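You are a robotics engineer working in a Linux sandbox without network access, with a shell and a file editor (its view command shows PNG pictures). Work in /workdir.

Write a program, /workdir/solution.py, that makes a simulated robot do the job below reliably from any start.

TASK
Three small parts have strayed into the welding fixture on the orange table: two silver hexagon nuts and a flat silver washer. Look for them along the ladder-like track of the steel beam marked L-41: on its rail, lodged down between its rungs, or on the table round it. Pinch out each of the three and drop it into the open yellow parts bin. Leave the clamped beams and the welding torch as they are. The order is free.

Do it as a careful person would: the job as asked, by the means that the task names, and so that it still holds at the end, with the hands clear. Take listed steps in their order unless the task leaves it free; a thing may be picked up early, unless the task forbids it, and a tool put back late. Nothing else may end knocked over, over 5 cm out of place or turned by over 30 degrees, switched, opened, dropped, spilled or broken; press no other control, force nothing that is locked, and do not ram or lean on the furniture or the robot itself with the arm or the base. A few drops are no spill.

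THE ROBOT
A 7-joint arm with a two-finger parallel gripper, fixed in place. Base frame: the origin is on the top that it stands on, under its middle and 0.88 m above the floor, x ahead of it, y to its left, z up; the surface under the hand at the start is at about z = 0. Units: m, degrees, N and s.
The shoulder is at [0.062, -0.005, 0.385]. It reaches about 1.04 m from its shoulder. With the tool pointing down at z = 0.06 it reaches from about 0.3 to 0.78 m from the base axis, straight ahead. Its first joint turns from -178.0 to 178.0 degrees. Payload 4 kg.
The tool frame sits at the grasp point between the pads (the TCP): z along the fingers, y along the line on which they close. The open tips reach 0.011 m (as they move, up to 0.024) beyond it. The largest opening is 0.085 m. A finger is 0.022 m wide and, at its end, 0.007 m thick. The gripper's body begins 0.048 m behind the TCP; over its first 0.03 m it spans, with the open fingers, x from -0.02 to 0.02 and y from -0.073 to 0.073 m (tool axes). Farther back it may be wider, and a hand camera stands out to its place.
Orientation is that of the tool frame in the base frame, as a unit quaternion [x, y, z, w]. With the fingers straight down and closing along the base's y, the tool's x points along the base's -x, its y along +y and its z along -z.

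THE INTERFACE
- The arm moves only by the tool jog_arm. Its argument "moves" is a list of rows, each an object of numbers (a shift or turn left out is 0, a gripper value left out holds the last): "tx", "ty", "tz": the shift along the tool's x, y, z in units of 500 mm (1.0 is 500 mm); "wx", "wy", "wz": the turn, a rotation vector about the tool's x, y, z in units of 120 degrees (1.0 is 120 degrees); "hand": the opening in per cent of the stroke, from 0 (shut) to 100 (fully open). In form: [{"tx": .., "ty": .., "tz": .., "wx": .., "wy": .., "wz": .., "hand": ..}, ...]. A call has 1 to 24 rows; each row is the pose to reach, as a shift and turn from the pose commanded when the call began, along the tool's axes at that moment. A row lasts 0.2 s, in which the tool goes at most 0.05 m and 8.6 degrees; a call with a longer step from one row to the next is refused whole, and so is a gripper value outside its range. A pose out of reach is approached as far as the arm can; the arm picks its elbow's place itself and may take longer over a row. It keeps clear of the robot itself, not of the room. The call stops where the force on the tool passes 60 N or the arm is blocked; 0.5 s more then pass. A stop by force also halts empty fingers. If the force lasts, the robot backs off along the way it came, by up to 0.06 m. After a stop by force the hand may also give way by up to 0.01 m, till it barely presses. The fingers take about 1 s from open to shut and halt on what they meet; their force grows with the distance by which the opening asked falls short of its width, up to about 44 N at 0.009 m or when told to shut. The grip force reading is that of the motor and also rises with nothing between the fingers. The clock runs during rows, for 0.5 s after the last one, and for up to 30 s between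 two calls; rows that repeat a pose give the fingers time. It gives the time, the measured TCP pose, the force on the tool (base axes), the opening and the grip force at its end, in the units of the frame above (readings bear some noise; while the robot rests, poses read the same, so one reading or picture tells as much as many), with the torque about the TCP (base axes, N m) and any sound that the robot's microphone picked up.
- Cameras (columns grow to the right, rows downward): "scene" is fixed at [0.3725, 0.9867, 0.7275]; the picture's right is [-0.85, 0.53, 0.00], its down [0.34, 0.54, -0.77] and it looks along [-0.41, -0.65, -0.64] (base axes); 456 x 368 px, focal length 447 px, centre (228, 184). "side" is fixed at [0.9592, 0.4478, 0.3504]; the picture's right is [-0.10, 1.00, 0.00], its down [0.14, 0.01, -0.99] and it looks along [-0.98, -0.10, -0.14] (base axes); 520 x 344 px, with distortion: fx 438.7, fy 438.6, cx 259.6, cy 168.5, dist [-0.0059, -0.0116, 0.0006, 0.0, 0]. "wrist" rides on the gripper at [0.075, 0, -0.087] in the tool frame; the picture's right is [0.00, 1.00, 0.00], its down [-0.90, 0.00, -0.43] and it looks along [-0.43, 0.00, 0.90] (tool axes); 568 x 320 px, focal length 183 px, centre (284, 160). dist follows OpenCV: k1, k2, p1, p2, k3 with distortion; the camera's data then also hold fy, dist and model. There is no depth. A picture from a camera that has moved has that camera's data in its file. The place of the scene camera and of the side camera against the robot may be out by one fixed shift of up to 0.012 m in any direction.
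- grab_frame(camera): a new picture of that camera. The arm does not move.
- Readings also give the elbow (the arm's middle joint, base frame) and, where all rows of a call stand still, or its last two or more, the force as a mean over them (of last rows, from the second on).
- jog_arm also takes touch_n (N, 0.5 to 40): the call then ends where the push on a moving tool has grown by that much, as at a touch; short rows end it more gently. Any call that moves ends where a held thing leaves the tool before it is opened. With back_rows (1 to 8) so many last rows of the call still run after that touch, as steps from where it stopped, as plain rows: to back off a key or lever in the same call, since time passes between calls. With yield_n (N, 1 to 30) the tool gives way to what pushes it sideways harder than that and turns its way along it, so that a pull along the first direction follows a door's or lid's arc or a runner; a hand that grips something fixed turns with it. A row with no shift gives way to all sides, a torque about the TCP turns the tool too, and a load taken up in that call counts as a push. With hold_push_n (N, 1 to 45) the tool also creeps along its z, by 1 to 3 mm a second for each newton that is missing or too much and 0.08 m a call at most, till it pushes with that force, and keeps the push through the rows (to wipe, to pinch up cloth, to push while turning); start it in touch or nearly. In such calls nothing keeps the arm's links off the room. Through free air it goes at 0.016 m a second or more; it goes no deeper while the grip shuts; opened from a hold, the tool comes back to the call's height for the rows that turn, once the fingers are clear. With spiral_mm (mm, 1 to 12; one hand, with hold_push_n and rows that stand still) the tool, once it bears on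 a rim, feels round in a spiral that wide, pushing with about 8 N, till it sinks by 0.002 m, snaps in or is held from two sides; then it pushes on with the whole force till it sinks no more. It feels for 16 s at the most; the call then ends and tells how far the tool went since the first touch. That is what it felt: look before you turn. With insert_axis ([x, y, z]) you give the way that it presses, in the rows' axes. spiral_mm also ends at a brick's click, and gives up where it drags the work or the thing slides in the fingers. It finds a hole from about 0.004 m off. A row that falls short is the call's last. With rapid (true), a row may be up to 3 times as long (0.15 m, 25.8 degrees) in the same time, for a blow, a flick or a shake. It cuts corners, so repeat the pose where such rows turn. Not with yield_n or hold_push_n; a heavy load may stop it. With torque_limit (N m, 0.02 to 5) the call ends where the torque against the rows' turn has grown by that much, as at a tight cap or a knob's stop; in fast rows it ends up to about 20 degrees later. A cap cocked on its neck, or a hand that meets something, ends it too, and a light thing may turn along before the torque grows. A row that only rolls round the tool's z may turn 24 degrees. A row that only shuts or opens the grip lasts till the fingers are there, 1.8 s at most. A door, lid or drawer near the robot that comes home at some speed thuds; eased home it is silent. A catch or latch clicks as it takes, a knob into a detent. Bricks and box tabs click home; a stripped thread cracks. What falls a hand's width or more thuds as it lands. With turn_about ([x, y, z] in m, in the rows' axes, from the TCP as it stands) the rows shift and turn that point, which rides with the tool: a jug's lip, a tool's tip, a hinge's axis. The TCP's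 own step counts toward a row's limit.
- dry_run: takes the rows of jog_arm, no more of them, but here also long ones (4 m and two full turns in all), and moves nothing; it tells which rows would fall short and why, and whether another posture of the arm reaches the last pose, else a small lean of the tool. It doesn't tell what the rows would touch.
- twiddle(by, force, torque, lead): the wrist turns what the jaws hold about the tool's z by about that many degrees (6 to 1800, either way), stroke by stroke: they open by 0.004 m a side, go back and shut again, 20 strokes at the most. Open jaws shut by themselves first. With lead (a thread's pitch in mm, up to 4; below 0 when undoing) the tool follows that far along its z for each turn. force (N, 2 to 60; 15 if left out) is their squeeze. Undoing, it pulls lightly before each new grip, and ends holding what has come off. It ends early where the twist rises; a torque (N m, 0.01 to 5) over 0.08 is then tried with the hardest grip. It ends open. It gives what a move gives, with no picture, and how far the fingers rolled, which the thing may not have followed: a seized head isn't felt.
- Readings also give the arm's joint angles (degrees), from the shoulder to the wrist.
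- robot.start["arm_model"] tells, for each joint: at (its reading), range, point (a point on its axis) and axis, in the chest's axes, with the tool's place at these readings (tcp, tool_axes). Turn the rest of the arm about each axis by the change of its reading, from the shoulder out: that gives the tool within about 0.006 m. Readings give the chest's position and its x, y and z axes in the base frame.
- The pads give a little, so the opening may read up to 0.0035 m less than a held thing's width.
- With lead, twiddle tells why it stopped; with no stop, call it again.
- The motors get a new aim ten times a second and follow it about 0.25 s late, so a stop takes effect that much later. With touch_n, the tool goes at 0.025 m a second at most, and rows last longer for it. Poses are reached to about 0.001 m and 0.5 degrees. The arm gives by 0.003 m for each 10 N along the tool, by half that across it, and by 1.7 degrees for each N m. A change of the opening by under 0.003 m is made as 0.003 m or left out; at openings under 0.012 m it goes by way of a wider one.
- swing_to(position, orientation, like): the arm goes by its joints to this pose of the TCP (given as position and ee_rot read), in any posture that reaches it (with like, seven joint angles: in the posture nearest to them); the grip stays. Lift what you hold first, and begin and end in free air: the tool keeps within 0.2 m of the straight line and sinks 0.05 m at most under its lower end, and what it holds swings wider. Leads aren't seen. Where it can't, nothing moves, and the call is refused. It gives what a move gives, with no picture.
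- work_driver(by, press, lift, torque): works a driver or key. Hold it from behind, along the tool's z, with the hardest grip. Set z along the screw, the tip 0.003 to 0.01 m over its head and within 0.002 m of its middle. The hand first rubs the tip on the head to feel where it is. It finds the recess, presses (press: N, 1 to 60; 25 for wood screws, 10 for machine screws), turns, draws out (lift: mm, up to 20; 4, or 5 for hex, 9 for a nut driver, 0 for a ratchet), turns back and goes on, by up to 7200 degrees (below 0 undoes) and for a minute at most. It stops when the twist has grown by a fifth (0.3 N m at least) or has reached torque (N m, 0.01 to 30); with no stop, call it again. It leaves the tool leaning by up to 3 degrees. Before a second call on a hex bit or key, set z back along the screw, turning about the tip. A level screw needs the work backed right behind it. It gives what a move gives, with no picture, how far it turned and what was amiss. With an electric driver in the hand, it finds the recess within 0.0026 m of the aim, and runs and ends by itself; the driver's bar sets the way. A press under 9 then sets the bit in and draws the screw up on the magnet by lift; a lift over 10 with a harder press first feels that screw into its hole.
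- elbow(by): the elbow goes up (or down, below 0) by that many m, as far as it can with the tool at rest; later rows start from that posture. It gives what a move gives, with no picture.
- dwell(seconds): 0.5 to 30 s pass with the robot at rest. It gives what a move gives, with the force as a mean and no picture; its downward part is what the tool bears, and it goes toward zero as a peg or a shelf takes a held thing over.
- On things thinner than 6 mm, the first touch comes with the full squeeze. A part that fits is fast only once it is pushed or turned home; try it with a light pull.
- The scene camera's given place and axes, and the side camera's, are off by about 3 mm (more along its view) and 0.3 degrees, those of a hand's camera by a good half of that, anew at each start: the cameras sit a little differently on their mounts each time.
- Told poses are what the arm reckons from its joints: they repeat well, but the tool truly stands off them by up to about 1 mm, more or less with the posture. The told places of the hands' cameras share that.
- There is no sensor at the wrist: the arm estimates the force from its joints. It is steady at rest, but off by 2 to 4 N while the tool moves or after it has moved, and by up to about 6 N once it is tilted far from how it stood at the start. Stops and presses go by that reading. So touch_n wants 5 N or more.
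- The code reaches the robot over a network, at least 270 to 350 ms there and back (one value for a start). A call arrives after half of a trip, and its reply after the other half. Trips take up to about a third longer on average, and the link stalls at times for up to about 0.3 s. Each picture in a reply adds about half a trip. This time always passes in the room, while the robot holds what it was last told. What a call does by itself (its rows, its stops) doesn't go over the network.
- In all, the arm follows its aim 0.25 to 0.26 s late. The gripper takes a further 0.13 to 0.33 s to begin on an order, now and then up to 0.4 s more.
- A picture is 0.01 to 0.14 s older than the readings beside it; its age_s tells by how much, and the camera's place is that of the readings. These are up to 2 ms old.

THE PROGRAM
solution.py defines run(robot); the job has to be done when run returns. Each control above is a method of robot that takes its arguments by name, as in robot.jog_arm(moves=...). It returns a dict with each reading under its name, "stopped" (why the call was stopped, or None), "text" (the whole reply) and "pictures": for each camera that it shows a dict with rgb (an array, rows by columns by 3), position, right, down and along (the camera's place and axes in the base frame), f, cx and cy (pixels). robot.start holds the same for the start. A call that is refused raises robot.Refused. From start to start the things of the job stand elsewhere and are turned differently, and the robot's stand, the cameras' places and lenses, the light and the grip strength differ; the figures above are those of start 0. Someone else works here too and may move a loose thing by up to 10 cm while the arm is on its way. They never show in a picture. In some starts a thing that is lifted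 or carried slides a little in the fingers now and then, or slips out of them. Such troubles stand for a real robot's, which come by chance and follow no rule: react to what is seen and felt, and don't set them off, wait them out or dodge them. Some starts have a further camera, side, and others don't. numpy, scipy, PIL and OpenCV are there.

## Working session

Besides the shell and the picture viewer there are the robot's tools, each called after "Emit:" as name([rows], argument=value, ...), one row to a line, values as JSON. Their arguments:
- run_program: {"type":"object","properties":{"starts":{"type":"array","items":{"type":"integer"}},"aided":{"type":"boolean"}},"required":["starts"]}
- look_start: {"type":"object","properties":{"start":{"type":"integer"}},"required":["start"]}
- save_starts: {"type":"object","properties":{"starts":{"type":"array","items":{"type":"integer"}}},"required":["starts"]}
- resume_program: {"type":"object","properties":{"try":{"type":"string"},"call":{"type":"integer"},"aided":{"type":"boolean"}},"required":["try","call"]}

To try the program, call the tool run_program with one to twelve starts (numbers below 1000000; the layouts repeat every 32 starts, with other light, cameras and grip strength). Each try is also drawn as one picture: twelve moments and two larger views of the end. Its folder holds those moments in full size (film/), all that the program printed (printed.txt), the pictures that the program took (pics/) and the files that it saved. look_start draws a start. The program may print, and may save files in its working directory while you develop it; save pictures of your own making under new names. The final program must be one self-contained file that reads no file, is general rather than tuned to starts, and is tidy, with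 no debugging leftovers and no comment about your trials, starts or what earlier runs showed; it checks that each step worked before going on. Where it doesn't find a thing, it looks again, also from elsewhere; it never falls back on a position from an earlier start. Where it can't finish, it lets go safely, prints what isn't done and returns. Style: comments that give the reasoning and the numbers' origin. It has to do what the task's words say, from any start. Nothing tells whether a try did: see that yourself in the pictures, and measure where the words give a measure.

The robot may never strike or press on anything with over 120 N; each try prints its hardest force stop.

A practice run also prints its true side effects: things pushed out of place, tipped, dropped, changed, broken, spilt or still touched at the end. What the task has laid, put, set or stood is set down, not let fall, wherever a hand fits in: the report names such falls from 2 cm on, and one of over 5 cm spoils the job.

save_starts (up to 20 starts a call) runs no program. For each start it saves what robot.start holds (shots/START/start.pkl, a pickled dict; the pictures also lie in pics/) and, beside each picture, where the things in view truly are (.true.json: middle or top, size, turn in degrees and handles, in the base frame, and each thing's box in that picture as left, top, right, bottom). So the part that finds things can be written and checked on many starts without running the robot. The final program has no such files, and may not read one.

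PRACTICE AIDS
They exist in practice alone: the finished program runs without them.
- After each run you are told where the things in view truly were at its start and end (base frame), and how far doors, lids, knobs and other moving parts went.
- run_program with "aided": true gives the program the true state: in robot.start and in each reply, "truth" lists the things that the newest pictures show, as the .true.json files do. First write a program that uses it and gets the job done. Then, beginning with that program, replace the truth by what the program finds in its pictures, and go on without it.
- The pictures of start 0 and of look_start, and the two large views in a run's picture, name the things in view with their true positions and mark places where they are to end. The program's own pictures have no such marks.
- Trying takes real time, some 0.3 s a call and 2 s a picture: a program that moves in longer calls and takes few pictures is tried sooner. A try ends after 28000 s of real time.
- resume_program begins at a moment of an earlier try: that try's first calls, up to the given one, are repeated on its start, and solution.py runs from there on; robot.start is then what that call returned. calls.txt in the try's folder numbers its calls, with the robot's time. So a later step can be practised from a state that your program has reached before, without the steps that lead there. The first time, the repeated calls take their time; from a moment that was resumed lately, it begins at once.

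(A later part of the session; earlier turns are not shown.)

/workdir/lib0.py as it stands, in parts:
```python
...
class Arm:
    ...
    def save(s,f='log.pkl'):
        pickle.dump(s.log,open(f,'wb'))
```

Emit:
run_program(starts=[112,113,114,115,116,117,118,119,120,121,122,123])

```text
start 112: the program ran to its end; ended at 158 s after 85 calls; force stops 0; side effects: none; picture: runs/055_start112/film.png
truly, at the start (base frame, m): nut middle [0.235, 0.4, 0.004], turned -90.0 degrees; parts bin middle [0.006, 0.721, 0.063], turned -100.0 degrees; nut middle [0.202, 0.565, 0.074], turned -90.0 degrees; washer middle [0.192, 0.265, 0.071], turned -90.0 degrees
truly, at the end (base frame, m): nut middle [-0.024, 0.717, 0.012], turned 116.0 degrees; parts bin middle [0.006, 0.721, 0.063], turned -100.0 degrees; nut middle [0.01, 0.739, 0.008], turned -51.0 degrees; washer middle [0.004, 0.703, 0.005], turned -11.0 degrees; clamp piston rod middle [0.04, 0.995, 0.088], slid to -0.0001 (shut -0.004, open 0.05); toggle clamp arm middle [0.131, 0.995, 0.133], turned to -0.1 degrees (shut -3.0, open 78.0); side pusher pad middle [0.307, 0.625, 0.05], slid to 0.001 (shut -0.022, open 0.003); steel beam workpiece middle [0.222, 0.415, 0.045], turned -90.0 degrees
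truly, parts that move: side pusher pad slides from -22 (shut) to 3 (open) mm: 1 at the start, 1 to 1 on the way, 1 at the end; clamp piston rod slides from -4 (shut) to 50 (open) mm: -0.1 at the start, -0.1 to -0.1 on the way, -0.1 at the end; toggle clamp arm turns from -3 (shut) to 78 (open) degrees: -0.1 at the start, -0.1 to -0.1 on the way, -0.1 at the end; side pusher valve lever turns from -50 (shut) to 50 (open) degrees: 50 at the start, 50 to 50 on the way, 50 at the end
The nut slipped out of the fingers.
Done: both nuts and the washer lie in the bin.

start 113: the program ran to its end; ended at 176 s after 96 calls; force stops 0; side effects: none; picture: runs/055_start113/film.png
truly, at the start (base frame, m): nut middle [0.235, 0.45, 0.004], turned -90.0 degrees; parts bin middle [0.043, 0.687, 0.063], turned -164.0 degrees; nut middle [0.202, 0.615, 0.074], turned -90.0 degrees; washer middle [0.192, 0.315, 0.071], turned -90.0 degrees; steel beam workpiece middle [0.222, 0.465, 0.045], turned -90.0 degrees
truly, at the end (base frame, m): nut middle [0.054, 0.777, 0.008], turned -164.0 degrees; parts bin middle [0.043, 0.687, 0.063], turned -164.0 degrees; nut middle [0.035, 0.724, 0.008], turned -118.0 degrees; washer middle [0.044, 0.684, 0.005], turned -75.0 degrees; steel beam workpiece middle [0.222, 0.465, 0.045], turned -90.0 degrees; side pusher pad middle [0.307, 0.675, 0.05], slid to 0.001 (shut -0.022, open 0.003); clamp piston rod middle [0.04, 1.045, 0.088], slid to -0.0001 (shut -0.004, open 0.05); toggle clamp arm middle [0.131, 1.045, 0.133], turned to -0.1 degrees (shut -3.0, open 78.0)
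truly, parts that move: side pusher pad slides from -22 (shut) to 3 (open) mm: 1 at the start, 1 to 1 on the way, 1 at the end; clamp piston rod slides from -4 (shut) to 50 (open) mm: -0.1 at the start, -0.1 to -0.1 on the way, -0.1 at the end; toggle clamp arm turns from -3 (shut) to 78 (open) degrees: -0.1 at the start, -0.1 to -0.1 on the way, -0.1 at the end; side pusher valve lever turns from -50 (shut) to 50 (open) degrees: 50 at the start, 50 to 50 on the way, 50 at the end
Done: both nuts and the washer lie in the bin.

start 114: the program ran to its end; ended at 236 s after 121 calls; force stops 0; side effects: none; picture: runs/055_start114/film.png
truly, at the start (base frame, m): nut middle [0.235, 0.45, 0.004], turned -90.0 degrees; parts bin middle [0.02, 0.641, 0.063], turned -25.0 degrees; nut middle [0.202, 0.615, 0.074], turned -90.0 degrees; washer middle [0.192, 0.315, 0.071], turned -90.0 degrees; side pusher pad middle [0.307, 0.215, 0.05], slid to 0.001 (shut -0.022, open 0.003); steel beam workpiece middle [0.222, 0.465, 0.045], turned -90.0 degrees; steel beam workpiece middle [0.572, 0.465, 0.045], turned -90.0 degrees; welding torch trigger middle [0.38, 0.075, 0.017], slid to -0.0 (shut 0.0, open 0.004); welding torch middle [0.369, 0.037, 0.016], turned -50.0 degrees; side pusher pad middle [0.657, 0.215, 0.05], slid to 0.001 (shut -0.022, open 0.003)
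truly, at the end (base frame, m): nut middle [0.005, 0.608, 0.008], turned 64.0 degrees; parts bin middle [0.02, 0.641, 0.063], turned -25.0 degrees; nut middle [0.008, 0.669, 0.012], turned 31.0 degrees; washer middle [0.018, 0.642, 0.005], turned -116.0 degrees; steel beam workpiece middle [0.222, 0.465, 0.045], turned -90.0 degrees; side pusher pad middle [0.307, 0.675, 0.05], slid to 0.001 (shut -0.022, open 0.003)
truly, parts that move: side pusher pad slides from -22 (shut) to 3 (open) mm: 1 at the start, 1 to 1 on the way, 1 at the end; welding torch trigger slides from 0 (shut) to 4 (open) mm: -0 at the start, -0 to -0 on the way, -0 at the end; toggle clamp arm turns from -3 (shut) to 78 (open) degrees: -0.1 at the start, -0.1 to -0.1 on the way, -0.1 at the end; clamp piston rod slides from -4 (shut) to 50 (open) mm: -0.1 at the start, -0.1 to -0.1 on the way, -0.1 at the end; side pusher valve lever turns from -50 (shut) to 50 (open) degrees: 50 at the start, 50 to 50 on the way, 50 at the end
The jaws found no nut.
Done: both nuts and the washer lie in the bin.

start 115: the program ran to its end; ended at 236 s after 125 calls; force stops 0; side effects: none; picture: runs/055_start115/film.png
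truly, at the start (base frame, m): nut middle [0.235, 0.4, 0.004], turned -90.0 degrees; parts bin middle [0.004, 0.55, 0.063], turned -66.0 degrees; nut middle [0.202, 0.565, 0.074], turned -90.0 degrees; washer middle [0.192, 0.265, 0.071], turned -90.0 degrees; steel beam workpiece middle [0.572, 0.415, 0.045], turned -90.0 degrees; side pusher pad middle [0.307, 0.165, 0.05], slid to 0.001 (shut -0.022, open 0.003); side pusher pad middle [0.657, 0.165, 0.05], slid to 0.001 (shut -0.022, open 0.003)
truly, at the end (base frame, m): nut middle [-0.01, 0.582, 0.008], turned 45.0 degrees; parts bin middle [0.004, 0.55, 0.063], turned -66.0 degrees; nut middle [-0.03, 0.534, 0.008], turned 24.0 degrees; washer middle [0.005, 0.55, 0.005], turned 24.0 degrees; steel beam workpiece middle [0.222, 0.415, 0.045], turned -90.0 degrees; side pusher pad middle [0.307, 0.625, 0.05], slid to 0.001 (shut -0.022, open 0.003); side pusher pad middle [0.307, 0.165, 0.05], slid to 0.001 (shut -0.022, open 0.003); steel beam workpiece middle [0.572, 0.415, 0.045], turned -90.0 degrees
truly, parts that move: side pusher pad slides from -22 (shut) to 3 (open) mm: 1 at the start, 1 to 1 on the way, 1 at the end; toggle clamp arm turns from -3 (shut) to 78 (open) degrees: -0.1 at the start, -0.1 to -0.1 on the way, -0.1 at the end; clamp piston rod slides from -4 (shut) to 50 (open) mm: -0.1 at the start, -0.1 to -0.1 on the way, -0.1 at the end; side pusher valve lever turns from -50 (shut) to 50 (open) degrees: 50 at the start, 50 to 50 on the way, 50 at the end
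The jaws found no washer.
Done: both nuts and the washer lie in the bin.

start 116: the program ran to its end; ended at 241 s after 137 calls; force stops 0; side effects: none; picture: runs/055_start116/film.png
truly, at the start (base frame, m): nut middle [0.235, 0.45, 0.004], turned -90.0 degrees; parts bin middle [0.025, 0.492, 0.063], turned 19.0 degrees; nut middle [0.202, 0.615, 0.074], turned -90.0 degrees; washer middle [0.192, 0.315, 0.071], turned -90.0 degrees; steel beam workpiece middle [0.222, 0.465, 0.045], turned -90.0 degrees; side pusher pad middle [0.307, 0.215, 0.05], slid to 0.001 (shut -0.022, open 0.003); side pusher pad middle [0.307, 0.675, 0.05], slid to 0.001 (shut -0.022, open 0.003); steel beam workpiece middle [0.572, 0.465, 0.045], turned -90.0 degrees
truly, at the end (base frame, m): nut middle [0.014, 0.439, 0.01], turned 105.0 degrees; parts bin middle [0.019, 0.429, 0.063], turned 19.0 degrees; nut middle [0.033, 0.39, 0.008], turned -70.0 degrees; washer middle [0.02, 0.428, 0.005], turned -71.0 degrees; side pusher pad middle [0.307, 0.215, 0.05], slid to 0.001 (shut -0.022, open 0.003); welding torch trigger middle [0.38, 0.075, 0.017], slid to -0.0 (shut 0.0, open 0.004); welding torch middle [0.369, 0.037, 0.016], turned -50.0 degrees; steel beam workpiece middle [0.222, 0.465, 0.045], turned -90.0 degrees; welding torch nozzle middle [0.334, -0.103, 0.016], turned -50.0 degrees; steel beam workpiece middle [0.572, 0.465, 0.045], turned -90.0 degrees
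truly, parts that move: side pusher pad slides from -22 (shut) to 3 (open) mm: 1 at the start, 1 to 1 on the way, 1 at the end; toggle clamp arm turns from -3 (shut) to 78 (open) degrees: -0.1 at the start, -0.1 to -0.1 on the way, -0.1 at the end; clamp piston rod slides from -4 (shut) to 50 (open) mm: -0.1 at the start, -0.1 to -0.1 on the way, -0.1 at the end; side pusher valve lever turns from -50 (shut) to 50 (open) degrees: 50 at the start, 50 to 50 on the way, 50 at the end; welding torch trigger slides from 0 (shut) to 4 (open) mm: -0 at the start, -0 to -0 on the way, -0 at the end; toggle clamp arm turns from -3 (shut) to 78 (open) degrees: -0.1 at the start, -0.1 to -0.1 on the way, -0.1 at the end; toggle clamp arm turns from -3 (shut) to 78 (open) degrees: -0.1 at the start, -0.1 to -0.1 on the way, -0.1 at the end
All three parts were put into the bin, where only 2 can be told apart.

start 117: the program ran to its end; ended at 170 s after 90 calls; force stops 0; side effects: none; picture: runs/055_start117/film.png
truly, at the start (base frame, m): nut middle [0.235, 0.4, 0.004], turned -90.0 degrees; parts bin middle [-0.002, 0.518, 0.063], turned -118.0 degrees; nut middle [0.202, 0.565, 0.074], turned -90.0 degrees; washer middle [0.192, 0.265, 0.071], turned -90.0 degrees; steel beam workpiece middle [0.222, 0.415, 0.045], turned -90.0 degrees
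truly, at the end (base frame, m): nut middle [0.011, 0.574, 0.008], turned -24.0 degrees; parts bin middle [-0.002, 0.518, 0.063], turned -118.0 degrees; nut middle [-0.038, 0.534, 0.008], turned -27.0 degrees; washer middle [0.0, 0.515, 0.005], turned -28.0 degrees; steel beam workpiece middle [0.222, 0.415, 0.045], turned -90.0 degrees; side pusher pad middle [0.307, 0.625, 0.05], slid to 0.001 (shut -0.022, open 0.003); side pusher pad middle [0.307, 0.165, 0.05], slid to 0.001 (shut -0.022, open 0.003); steel beam workpiece middle [0.572, 0.415, 0.045], turned -90.0 degrees
truly, parts that move: side pusher pad slides from -22 (shut) to 3 (open) mm: 1 at the start, 1 to 1 on the way, 1 at the end; toggle clamp arm turns from -3 (shut) to 78 (open) degrees: -0.1 at the start, -0.1 to -0.1 on the way, -0.1 at the end; clamp piston rod slides from -4 (shut) to 50 (open) mm: -0.1 at the start, -0.1 to -0.1 on the way, -0.1 at the end; welding torch trigger slides from 0 (shut) to 4 (open) mm: -0 at the start, -0 to -0 on the way, -0 at the end; side pusher valve lever turns from -50 (shut) to 50 (open) degrees: 50 at the start, 50 to 50 on the way, 50 at the end
Done: both nuts and the washer lie in the bin.

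start 118: the program ran to its end; ended at 324 s after 172 calls; force stops 0; side effects: none; picture: runs/055_start118/film.png
truly, at the start (base frame, m): nut middle [0.235, 0.45, 0.004], turned -90.0 degrees; parts bin middle [-0.008, 0.751, 0.063], turned -151.0 degrees; nut middle [0.202, 0.615, 0.074], turned -90.0 degrees; washer middle [0.192, 0.315, 0.071], turned -90.0 degrees; steel beam workpiece middle [0.221, 0.465, 0.045], turned -90.0 degrees; side pusher pad middle [0.307, 0.215, 0.05], slid to 0.001 (shut -0.022, open 0.003)
truly, at the end (base frame, m): nut middle [0.031, 0.69, 0.01], turned -156.0 degrees; parts bin middle [0.025, 0.684, 0.063], turned -149.0 degrees; nut middle [-0.007, 0.707, 0.012], turned -120.0 degrees; washer middle [0.032, 0.676, 0.005], turned -49.0 degrees; steel beam workpiece middle [0.221, 0.465, 0.045], turned -90.0 degrees; side pusher pad middle [0.307, 0.675, 0.05], slid to 0.001 (shut -0.022, open 0.003); side pusher pad middle [0.307, 0.215, 0.05], slid to 0.001 (shut -0.022, open 0.003); steel beam workpiece middle [0.571, 0.465, 0.045], turned -90.0 degrees
truly, parts that move: side pusher pad slides from -22 (shut) to 3 (open) mm: 1 at the start, 1 to 1 on the way, 1 at the end; clamp piston rod slides from -4 (shut) to 50 (open) mm: -0.1 at the start, -0.1 to -0.1 on the way, -0.1 at the end; toggle clamp arm turns from -3 (shut) to 78 (open) degrees: -0.1 at the start, -0.1 to -0.1 on the way, -0.1 at the end; side pusher valve lever turns from -50 (shut) to 50 (open) degrees: 50 at the start, 50 to 50 on the way, 50 at the end; welding torch trigger slides from 0 (shut) to 4 (open) mm: -0 at the start, -0 to -0 on the way, -0 at the end; toggle clamp arm turns from -3 (shut) to 78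 (open) degrees: -0.1 at the start, -0.1 to -0.1 on the way, -0.1 at the end; toggle clamp arm turns from -3 (shut) to 78 (open) degrees: -0.1 at the start, -0.1 to -0.1 on the way, -0.1 at the end
The nut slipped out of the fingers.
All three parts were put into the bin, where only 2 can be told apart.

start 119: the program ran to its end; ended at 283 s after 134 calls; force stops 0; side effects: none; picture: runs/055_start119/film.png
truly, at the start (base frame, m): parts bin middle [-0.019, 0.766, 0.063], turned 179.0 degrees; nut middle [0.202, 0.565, 0.074], turned -90.0 degrees; washer middle [0.192, 0.265, 0.071], turned -90.0 degrees; steel beam workpiece middle [0.222, 0.415, 0.045], turned -90.0 degrees
truly, at the end (base frame, m): parts bin middle [-0.019, 0.766, 0.063], turned 179.0 degrees; nut middle [-0.015, 0.77, 0.01], turned -104.0 degrees; washer middle [-0.018, 0.783, 0.005], turned 89.0 degrees; side pusher pad middle [0.307, 0.165, 0.05], slid to 0.001 (shut -0.022, open 0.003); steel beam workpiece middle [0.222, 0.415, 0.045], turned -90.0 degrees; welding torch trigger middle [0.38, 0.025, 0.017], slid to -0.0 (shut 0.0, open 0.004); welding torch middle [0.369, -0.013, 0.016], turned -50.0 degrees; steel beam workpiece middle [0.572, 0.415, 0.045], turned -90.0 degrees; side pusher pad middle [0.657, 0.165, 0.05], slid to 0.001 (shut -0.022, open 0.003); welding torch nozzle middle [0.334, -0.153, 0.016], turned -50.0 degrees; side pusher pad middle [0.307, 0.625, 0.05], slid to 0.001 (shut -0.022, open 0.003)
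truly, parts that move: side pusher pad slides from -22 (shut) to 3 (open) mm: 1 at the start, 1 to 1 on the way, 1 at the end; clamp piston rod slides from -4 (shut) to 50 (open) mm: -0.1 at the start, -0.1 to -0.1 on the way, -0.1 at the end; toggle clamp arm turns from -3 (shut) to 78 (open) degrees: -0.1 at the start, -0.1 to -0.1 on the way, -0.1 at the end; side pusher valve lever turns from -50 (shut) to 50 (open) degrees: 50 at the start, 50 to 50 on the way, 50 at the end; welding torch trigger slides from 0 (shut) to 4 (open) mm: -0 at the start, -0 to -0 on the way, -0 at the end; toggle clamp arm turns from -3 (shut) to 78 (open) degrees: -0.1 at the start, -0.1 to -0.1 on the way, -0.1 at the end; toggle clamp arm turns from -3 (shut) to 78 (open) degrees: -0.1 at the start, -0.1 to -0.1 on the way, -0.1 at the end
All three parts were put into the bin, where only 2 can be told apart.

start 120: the program ran to its end; ended at 154 s after 87 calls; force stops 0; side effects: none; picture: runs/055_start120/film.png
truly, at the start (base frame, m): nut middle [0.4, -0.235, 0.004], turned 180.0 degrees; parts bin middle [0.725, 0.035, 0.063], turned -81.0 degrees; nut middle [0.565, -0.202, 0.074], turned 180.0 degrees; washer middle [0.265, -0.192, 0.071], turned 180.0 degrees; side pusher pad middle [0.165, -0.307, 0.05], slid to 0.001 (shut -0.022, open 0.003); steel beam workpiece middle [0.415, -0.572, 0.045], turned 180.0 degrees; steel beam workpiece middle [0.415, -0.222, 0.045], turned 180.0 degrees; welding torch middle [-0.013, -0.369, 0.016], turned -140.0 degrees; side pusher pad middle [0.165, -0.657, 0.05], slid to 0.001 (shut -0.022, open 0.003)
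truly, at the end (base frame, m): nut middle [0.764, -0.025, 0.008], turned 132.0 degrees; parts bin middle [0.673, 0.009, 0.063], turned -82.0 degrees; nut middle [0.633, 0.003, 0.008], turned -143.0 degrees; washer middle [0.673, 0.009, 0.005], turned -171.0 degrees; steel beam workpiece middle [0.415, -0.222, 0.045], turned 180.0 degrees; side pusher pad middle [0.625, -0.307, 0.05], slid to 0.001 (shut -0.022, open 0.003); side pusher pad middle [0.165, -0.307, 0.05], slid to 0.001 (shut -0.022, open 0.003); steel beam workpiece middle [0.415, -0.572, 0.045], turned 180.0 degrees
truly, parts that move: side pusher pad slides from -22 (shut) to 3 (open) mm: 1 at the start, 1 to 1 on the way, 1 at the end; clamp piston rod slides from -4 (shut) to 50 (open) mm: -0.1 at the start, -0.1 to -0.1 on the way, -0.1 at the end; toggle clamp arm turns from -3 (shut) to 78 (open) degrees: -0.1 at the start, -0.1 to -0.1 on the way, -0.1 at the end; side pusher valve lever turns from -50 (shut) to 50 (open) degrees: 50 at the start, 50 to 50 on the way, 50 at the end; welding torch trigger slides from 0 (shut) to 4 (open) mm: -0 at the start, -0 to -0 on the way, -0 at the end
The nut slipped out of the fingers.
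The nut slipped out of the fingers.
Done: both nuts and the washer lie in the bin.

start 121: the program ran to its end; ended at 238 s after 128 calls; force stops 0; side effects: none; picture: runs/055_start121/film.png
truly, at the start (base frame, m): nut middle [0.235, 0.35, 0.004], turned -90.0 degrees; parts bin middle [0.027, 0.706, 0.063], turned 11.0 degrees; nut middle [0.202, 0.515, 0.074], turned -90.0 degrees; washer middle [0.192, 0.215, 0.071], turned -90.0 degrees; steel beam workpiece middle [0.222, 0.365, 0.045], turned -90.0 degrees; side pusher pad middle [0.307, 0.575, 0.05], slid to 0.001 (shut -0.022, open 0.003)
truly, at the end (base frame, m): nut middle [0.031, 0.713, 0.011], turned 45.0 degrees; parts bin middle [0.027, 0.706, 0.063], turned 11.0 degrees; nut middle [0.034, 0.666, 0.008], turned -79.0 degrees; washer middle [0.027, 0.709, 0.005], turned -79.0 degrees; side pusher pad middle [0.307, 0.115, 0.05], slid to 0.001 (shut -0.022, open 0.003); steel beam workpiece middle [0.222, 0.365, 0.045], turned -90.0 degrees; welding torch trigger middle [0.38, -0.025, 0.017], slid to -0.0 (shut 0.0, open 0.004); steel beam workpiece middle [0.572, 0.365, 0.045], turned -90.0 degrees; welding torch middle [0.369, -0.063, 0.016], turned -50.0 degrees; side pusher pad middle [0.307, 0.575, 0.05], slid to 0.001 (shut -0.022, open 0.003)
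truly, parts that move: side pusher pad slides from -22 (shut) to 3 (open) mm: 1 at the start, 1 to 1 on the way, 1 at the end; toggle clamp arm turns from -3 (shut) to 78 (open) degrees: -0.1 at the start, -0.1 to -0.1 on the way, -0.1 at the end; clamp piston rod slides from -4 (shut) to 50 (open) mm: -0.1 at the start, -0.1 to -0.1 on the way, -0.1 at the end; toggle clamp arm turns from -3 (shut) to 78 (open) degrees: -0.1 at the start, -0.1 to -0.1 on the way, -0.1 at the end; toggle clamp arm turns from -3 (shut) to 78 (open) degrees: -0.1 at the start, -0.1 to -0.1 on the way, -0.1 at the end; side pusher valve lever turns from -50 (shut) to 50 (open) degrees: 50 at the start, 50 to 50 on the way, 50 at the end; welding torch trigger slides from 0 (shut) to 4 (open) mm: -0 at the start, -0 to -0 on the way, -0 at the end
All three parts were put into the bin, where only 2 can be told apart.

start 122: the program ran to its end; ended at 214 s after 112 calls; force stops 0; side effects: none; picture: runs/055_start122/film.png
truly, at the start (base frame, m): nut middle [0.235, 0.4, 0.004], turned -90.0 degrees; parts bin middle [0.007, 0.743, 0.063], turned 179.0 degrees; nut middle [0.202, 0.565, 0.074], turned -90.0 degrees; washer middle [0.192, 0.265, 0.071], turned -90.0 degrees
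truly, at the end (base frame, m): nut middle [-0.004, 0.727, 0.008], turned 33.0 degrees; parts bin middle [0.007, 0.743, 0.063], turned 179.0 degrees; nut middle [-0.011, 0.783, 0.008], turned 81.0 degrees; washer middle [0.022, 0.763, 0.005], turned -91.0 degrees; steel beam workpiece middle [0.222, 0.415, 0.045], turned -90.0 degrees; side pusher pad middle [0.307, 0.625, 0.05], slid to 0.001 (shut -0.022, open 0.003); steel beam workpiece middle [0.572, 0.415, 0.045], turned -90.0 degrees
truly, parts that move: side pusher pad slides from -22 (shut) to 3 (open) mm: 1 at the start, 1 to 1 on the way, 1 at the end; toggle clamp arm turns from -3 (shut) to 78 (open) degrees: -0.1 at the start, -0.1 to -0.1 on the way, -0.1 at the end; clamp piston rod slides from -4 (shut) to 50 (open) mm: -0.1 at the start, -0.1 to -0.1 on the way, -0.1 at the end; side pusher valve lever turns from -50 (shut) to 50 (open) degrees: 50 at the start, 50 to 50 on the way, 50 at the end
The jaws found no nut.
Done: both nuts and the washer lie in the bin.

start 123: the program ran to its end; ended at 202 s after 103 calls; force stops 0; side effects: none; picture: runs/055_start123/film.png
truly, at the start (base frame, m): nut middle [0.235, 0.4, 0.004], turned -90.0 degrees; parts bin middle [0.012, 0.526, 0.063], turned 0.0 degrees; nut middle [0.202, 0.565, 0.074], turned -90.0 degrees; washer middle [0.192, 0.265, 0.071], turned -90.0 degrees; steel beam workpiece middle [0.572, 0.415, 0.045], turned -90.0 degrees; side pusher pad middle [0.307, 0.165, 0.05], slid to 0.001 (shut -0.022, open 0.003); steel beam workpiece middle [0.222, 0.415, 0.045], turned -90.0 degrees
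truly, at the end (base frame, m): nut middle [0.031, 0.554, 0.008], turned 87.0 degrees; parts bin middle [0.012, 0.526, 0.063], turned 0.0 degrees; nut middle [0.015, 0.485, 0.008], turned 90.0 degrees; washer middle [0.011, 0.527, 0.005], turned -89.0 degrees; steel beam workpiece middle [0.222, 0.415, 0.045], turned -90.0 degrees
truly, parts that move: side pusher pad slides from -22 (shut) to 3 (open) mm: 1 at the start, 1 to 1 on the way, 1 at the end; toggle clamp arm turns from -3 (shut) to 78 (open) degrees: -0.1 at the start, -0.1 to -0.1 on the way, -0.1 at the end; clamp piston rod slides from -4 (shut) to 50 (open) mm: -0.1 at the start, -0.1 to -0.1 on the way, -0.1 at the end; welding torch trigger slides from 0 (shut) to 4 (open) mm: -0 at the start, -0 to -0 on the way, -0 at the end; side pusher valve lever turns from -50 (shut) to 50 (open) degrees: 50 at the start, 50 to 50 on the way, 50 at the end
Done: both nuts and the washer lie in the bin.
```

```bash
cd /workdir; ls runs/055_start119/ runs/055_start119/pics | tail -60; cat runs/055_start119/printed.txt; cmp solution.py my/solution_v55.py && echo same
```

```text
072_wrist.json
072_wrist.png
080_wrist.json
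080_wrist.png
082_wrist.json
082_wrist.png
089_wrist.json
089_wrist.png
091_wrist.json
091_wrist.png
094_wrist.json
094_wrist.png
096_wrist.json
096_wrist.png
098_wrist.json
098_wrist.png
100_wrist.json
100_wrist.png
105_wrist.json
105_wrist.png
113_wrist.json
113_wrist.png
115_wrist.json
115_wrist.png
121_wrist.json
121_wrist.png
124_wrist.json
124_wrist.png
126_wrist.json
126_wrist.png
129_wrist.json
129_wrist.png
131_wrist.json
131_wrist.png
133_wrist.json
133_wrist.png
135_wrist.json
135_wrist.png
138_wrist.json
138_wrist.png
140_wrist.json
140_wrist.png
144_wrist.json
144_wrist.png
148_wrist.json
148_wrist.png
151_wrist.json
151_wrist.png
154_wrist.json
154_wrist.png
157_wrist.json
157_wrist.png
161_wrist.json
161_wrist.png
163_wrist.json
163_wrist.png
165_wrist.json
165_wrist.png
167_wrist.json
167_wrist.png
All three parts were put into the bin, where only 2 can be told apart.
same
```

```bash
cd /workdir; for f in runs/055_start119/pics/*_wrist.json; do python3 -c "
import json,sys
d=json.load(open('$f')); print('$f', [round(x,3) for x in d['position']])"; done | tail -20
```

```text
runs/055_start119/pics/113_wrist.json [0.062, 0.788, 0.253]
runs/055_start119/pics/115_wrist.json [0.062, 0.788, 0.215]
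runs/055_start119/pics/121_wrist.json [-0.037, 0.767, 0.37]
runs/055_start119/pics/124_wrist.json [0.228, 0.445, 0.27]
runs/055_start119/pics/126_wrist.json [-0.038, 0.768, 0.371]
runs/055_start119/pics/129_wrist.json [0.242, 0.67, 0.329]
runs/055_start119/pics/131_wrist.json [0.243, 0.52, 0.331]
runs/055_start119/pics/133_wrist.json [0.241, 0.371, 0.331]
runs/055_start119/pics/135_wrist.json [0.242, 0.22, 0.331]
runs/055_start119/pics/138_wrist.json [0.122, 0.671, 0.327]
runs/055_start119/pics/140_wrist.json [0.123, 0.521, 0.328]
runs/055_start119/pics/144_wrist.json [0.121, 0.369, 0.332]
runs/055_start119/pics/148_wrist.json [0.122, 0.221, 0.33]
runs/055_start119/pics/151_wrist.json [-0.008, 0.67, 0.33]
runs/055_start119/pics/154_wrist.json [-0.009, 0.52, 0.33]
runs/055_start119/pics/157_wrist.json [-0.008, 0.371, 0.331]
runs/055_start119/pics/161_wrist.json [0.372, 0.67, 0.331]
runs/055_start119/pics/163_wrist.json [0.372, 0.521, 0.331]
runs/055_start119/pics/165_wrist.json [0.371, 0.371, 0.331]
runs/055_start119/pics/167_wrist.json [0.371, 0.221, 0.331]
```

```bash
cd /workdir; ls runs/055_start119/; python3 -c "
from PIL import Image
a=Image.open('runs/055_start119/pics/126_wrist.png').convert('RGB')
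print(a.size)
a.resize((a.width*2,a.height*2),Image.LANCZOS).save('my/chk119_full.png')
"; for f in runs/055_start119/pics/*_wrist.json; do python3 -c "
import json,sys
d=json.load(open('$f')); print('$f', [round(x,3) for x in d['position']])"; done | head -40
```

```text
calls.txt
film
film.png
pics
printed.txt
solution.py
(568, 320)
runs/055_start119/pics/000_wrist.json [-0.092, 0.486, 0.427]
runs/055_start119/pics/004_wrist.json [0.072, 0.6, 0.501]
runs/055_start119/pics/007_wrist.json [0.286, 0.558, 0.5]
runs/055_start119/pics/010_wrist.json [-0.039, 0.767, 0.37]
runs/055_start119/pics/013_wrist.json [0.24, 0.671, 0.331]
runs/055_start119/pics/015_wrist.json [0.24, 0.521, 0.331]
runs/055_start119/pics/018_wrist.json [0.241, 0.369, 0.33]
runs/055_start119/pics/020_wrist.json [0.241, 0.221, 0.331]
runs/055_start119/pics/023_wrist.json [0.192, 0.269, 0.27]
runs/055_start119/pics/025_wrist.json [0.19, 0.22, 0.27]
runs/055_start119/pics/027_wrist.json [0.189, 0.311, 0.27]
runs/055_start119/pics/031_wrist.json [0.19, 0.265, 0.27]
runs/055_start119/pics/036_wrist.json [0.268, 0.267, 0.249]
runs/055_start119/pics/049_wrist.json [-0.09, 0.761, 0.262]
runs/055_start119/pics/052_wrist.json [-0.09, 0.762, 0.223]
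runs/055_start119/pics/059_wrist.json [-0.039, 0.764, 0.371]
runs/055_start119/pics/061_wrist.json [0.203, 0.569, 0.27]
runs/055_start119/pics/064_wrist.json [0.204, 0.521, 0.271]
runs/055_start119/pics/066_wrist.json [0.203, 0.612, 0.27]
runs/055_start119/pics/072_wrist.json [0.277, 0.566, 0.255]
runs/055_start119/pics/080_wrist.json [0.06, 0.789, 0.253]
runs/055_start119/pics/082_wrist.json [0.059, 0.789, 0.215]
runs/055_start119/pics/089_wrist.json [-0.04, 0.766, 0.371]
runs/055_start119/pics/091_wrist.json [0.201, 0.565, 0.27]
runs/055_start119/pics/094_wrist.json [0.227, 0.445, 0.271]
runs/055_start119/pics/096_wrist.json [0.236, 0.402, 0.272]
runs/055_start119/pics/098_wrist.json [0.237, 0.355, 0.27]
runs/055_start119/pics/100_wrist.json [0.237, 0.446, 0.27]
runs/055_start119/pics/105_wrist.json [0.311, 0.391, 0.212]
runs/055_start119/pics/113_wrist.json [0.062, 0.788, 0.253]
runs/055_start119/pics/115_wrist.json [0.062, 0.788, 0.215]
runs/055_start119/pics/121_wrist.json [-0.037, 0.767, 0.37]
runs/055_start119/pics/124_wrist.json [0.228, 0.445, 0.27]
runs/055_start119/pics/126_wrist.json [-0.038, 0.768, 0.371]
runs/055_start119/pics/129_wrist.json [0.242, 0.67, 0.329]
runs/055_start119/pics/131_wrist.json [0.243, 0.52, 0.331]
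runs/055_start119/pics/133_wrist.json [0.241, 0.371, 0.331]
runs/055_start119/pics/135_wrist.json [0.242, 0.22, 0.331]
runs/055_start119/pics/138_wrist.json [0.122, 0.671, 0.327]
runs/055_start119/pics/140_wrist.json [0.123, 0.521, 0.328]Exception ignored on flushing sys.stdout:
BrokenPipeError: [Errno 32] Broken pipe
Exception ignored on flushing sys.stdout:
BrokenPipeError: [Errno 32] Broken pipe
Exception ignored on flushing sys.stdout:
BrokenPipeError: [Errno 32] Broken pipe
Exception ignored on flushing sys.stdout:
BrokenPipeError: [Errno 32] Broken pipe
Exception ignored on flushing sys.stdout:
BrokenPipeError: [Errno 32] Broken pipe
Exception ignored on flushing sys.stdout:
BrokenPipeError: [Errno 32] Broken pipe
Exception ignored on flushing sys.stdout:
BrokenPipeError: [Errno 32] Broken pipe
Exception ignored on flushing sys.stdout:
BrokenPipeError: [Errno 32] Broken pipe
Exception ignored on flushing sys.stdout:
BrokenPipeError: [Errno 32] Broken pipe
```

View /workdir/my/chk119_full.png

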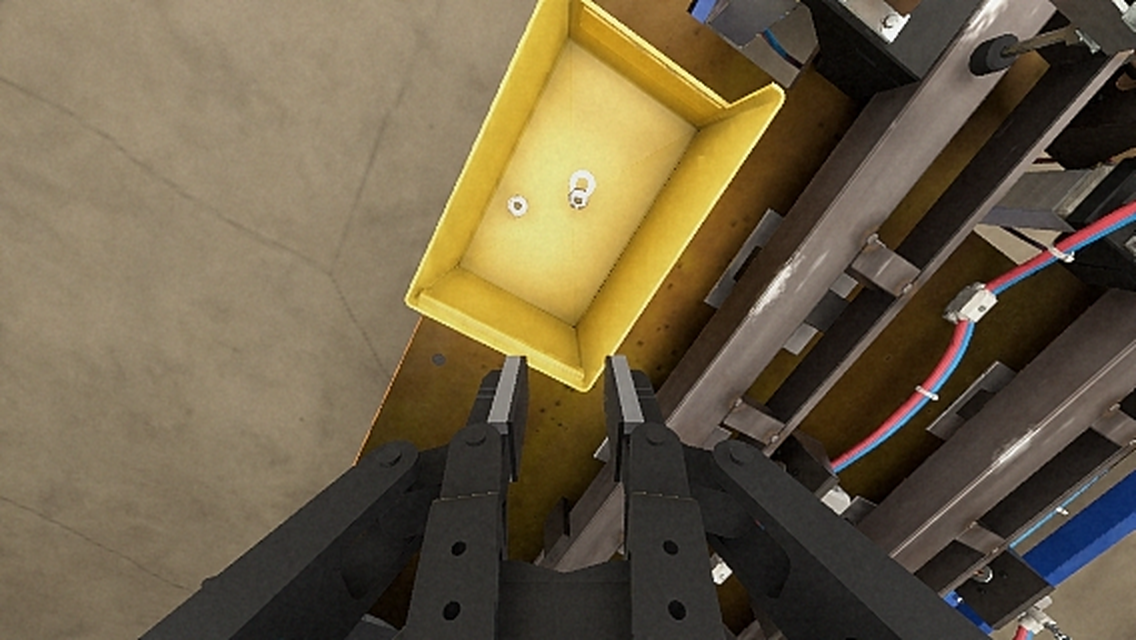

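```bash
cd /workdir; python3 -c "
from PIL import Image
a=Image.open('runs/055_start119/pics/126_wrist.png').convert('RGB').crop((235,65,325,125))
a.resize((900,600),Image.BICUBIC).save('my/chk119_zoom.png')
"; cmp solution.py runs/055_start119/solution.py && echo "solution.py is the version that was run"
```

```text
solution.py is the version that was run
```

View /workdir/my/chk119_zoom.png

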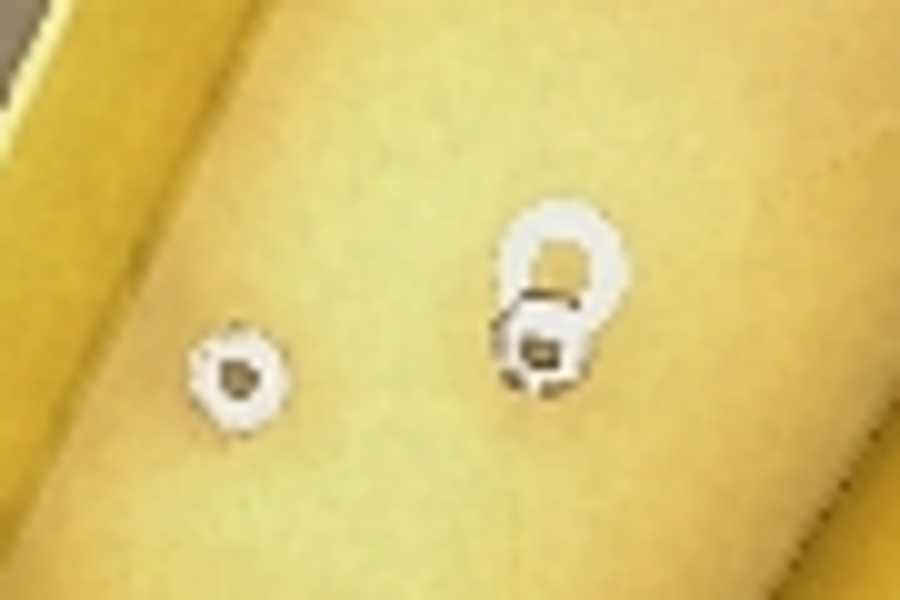

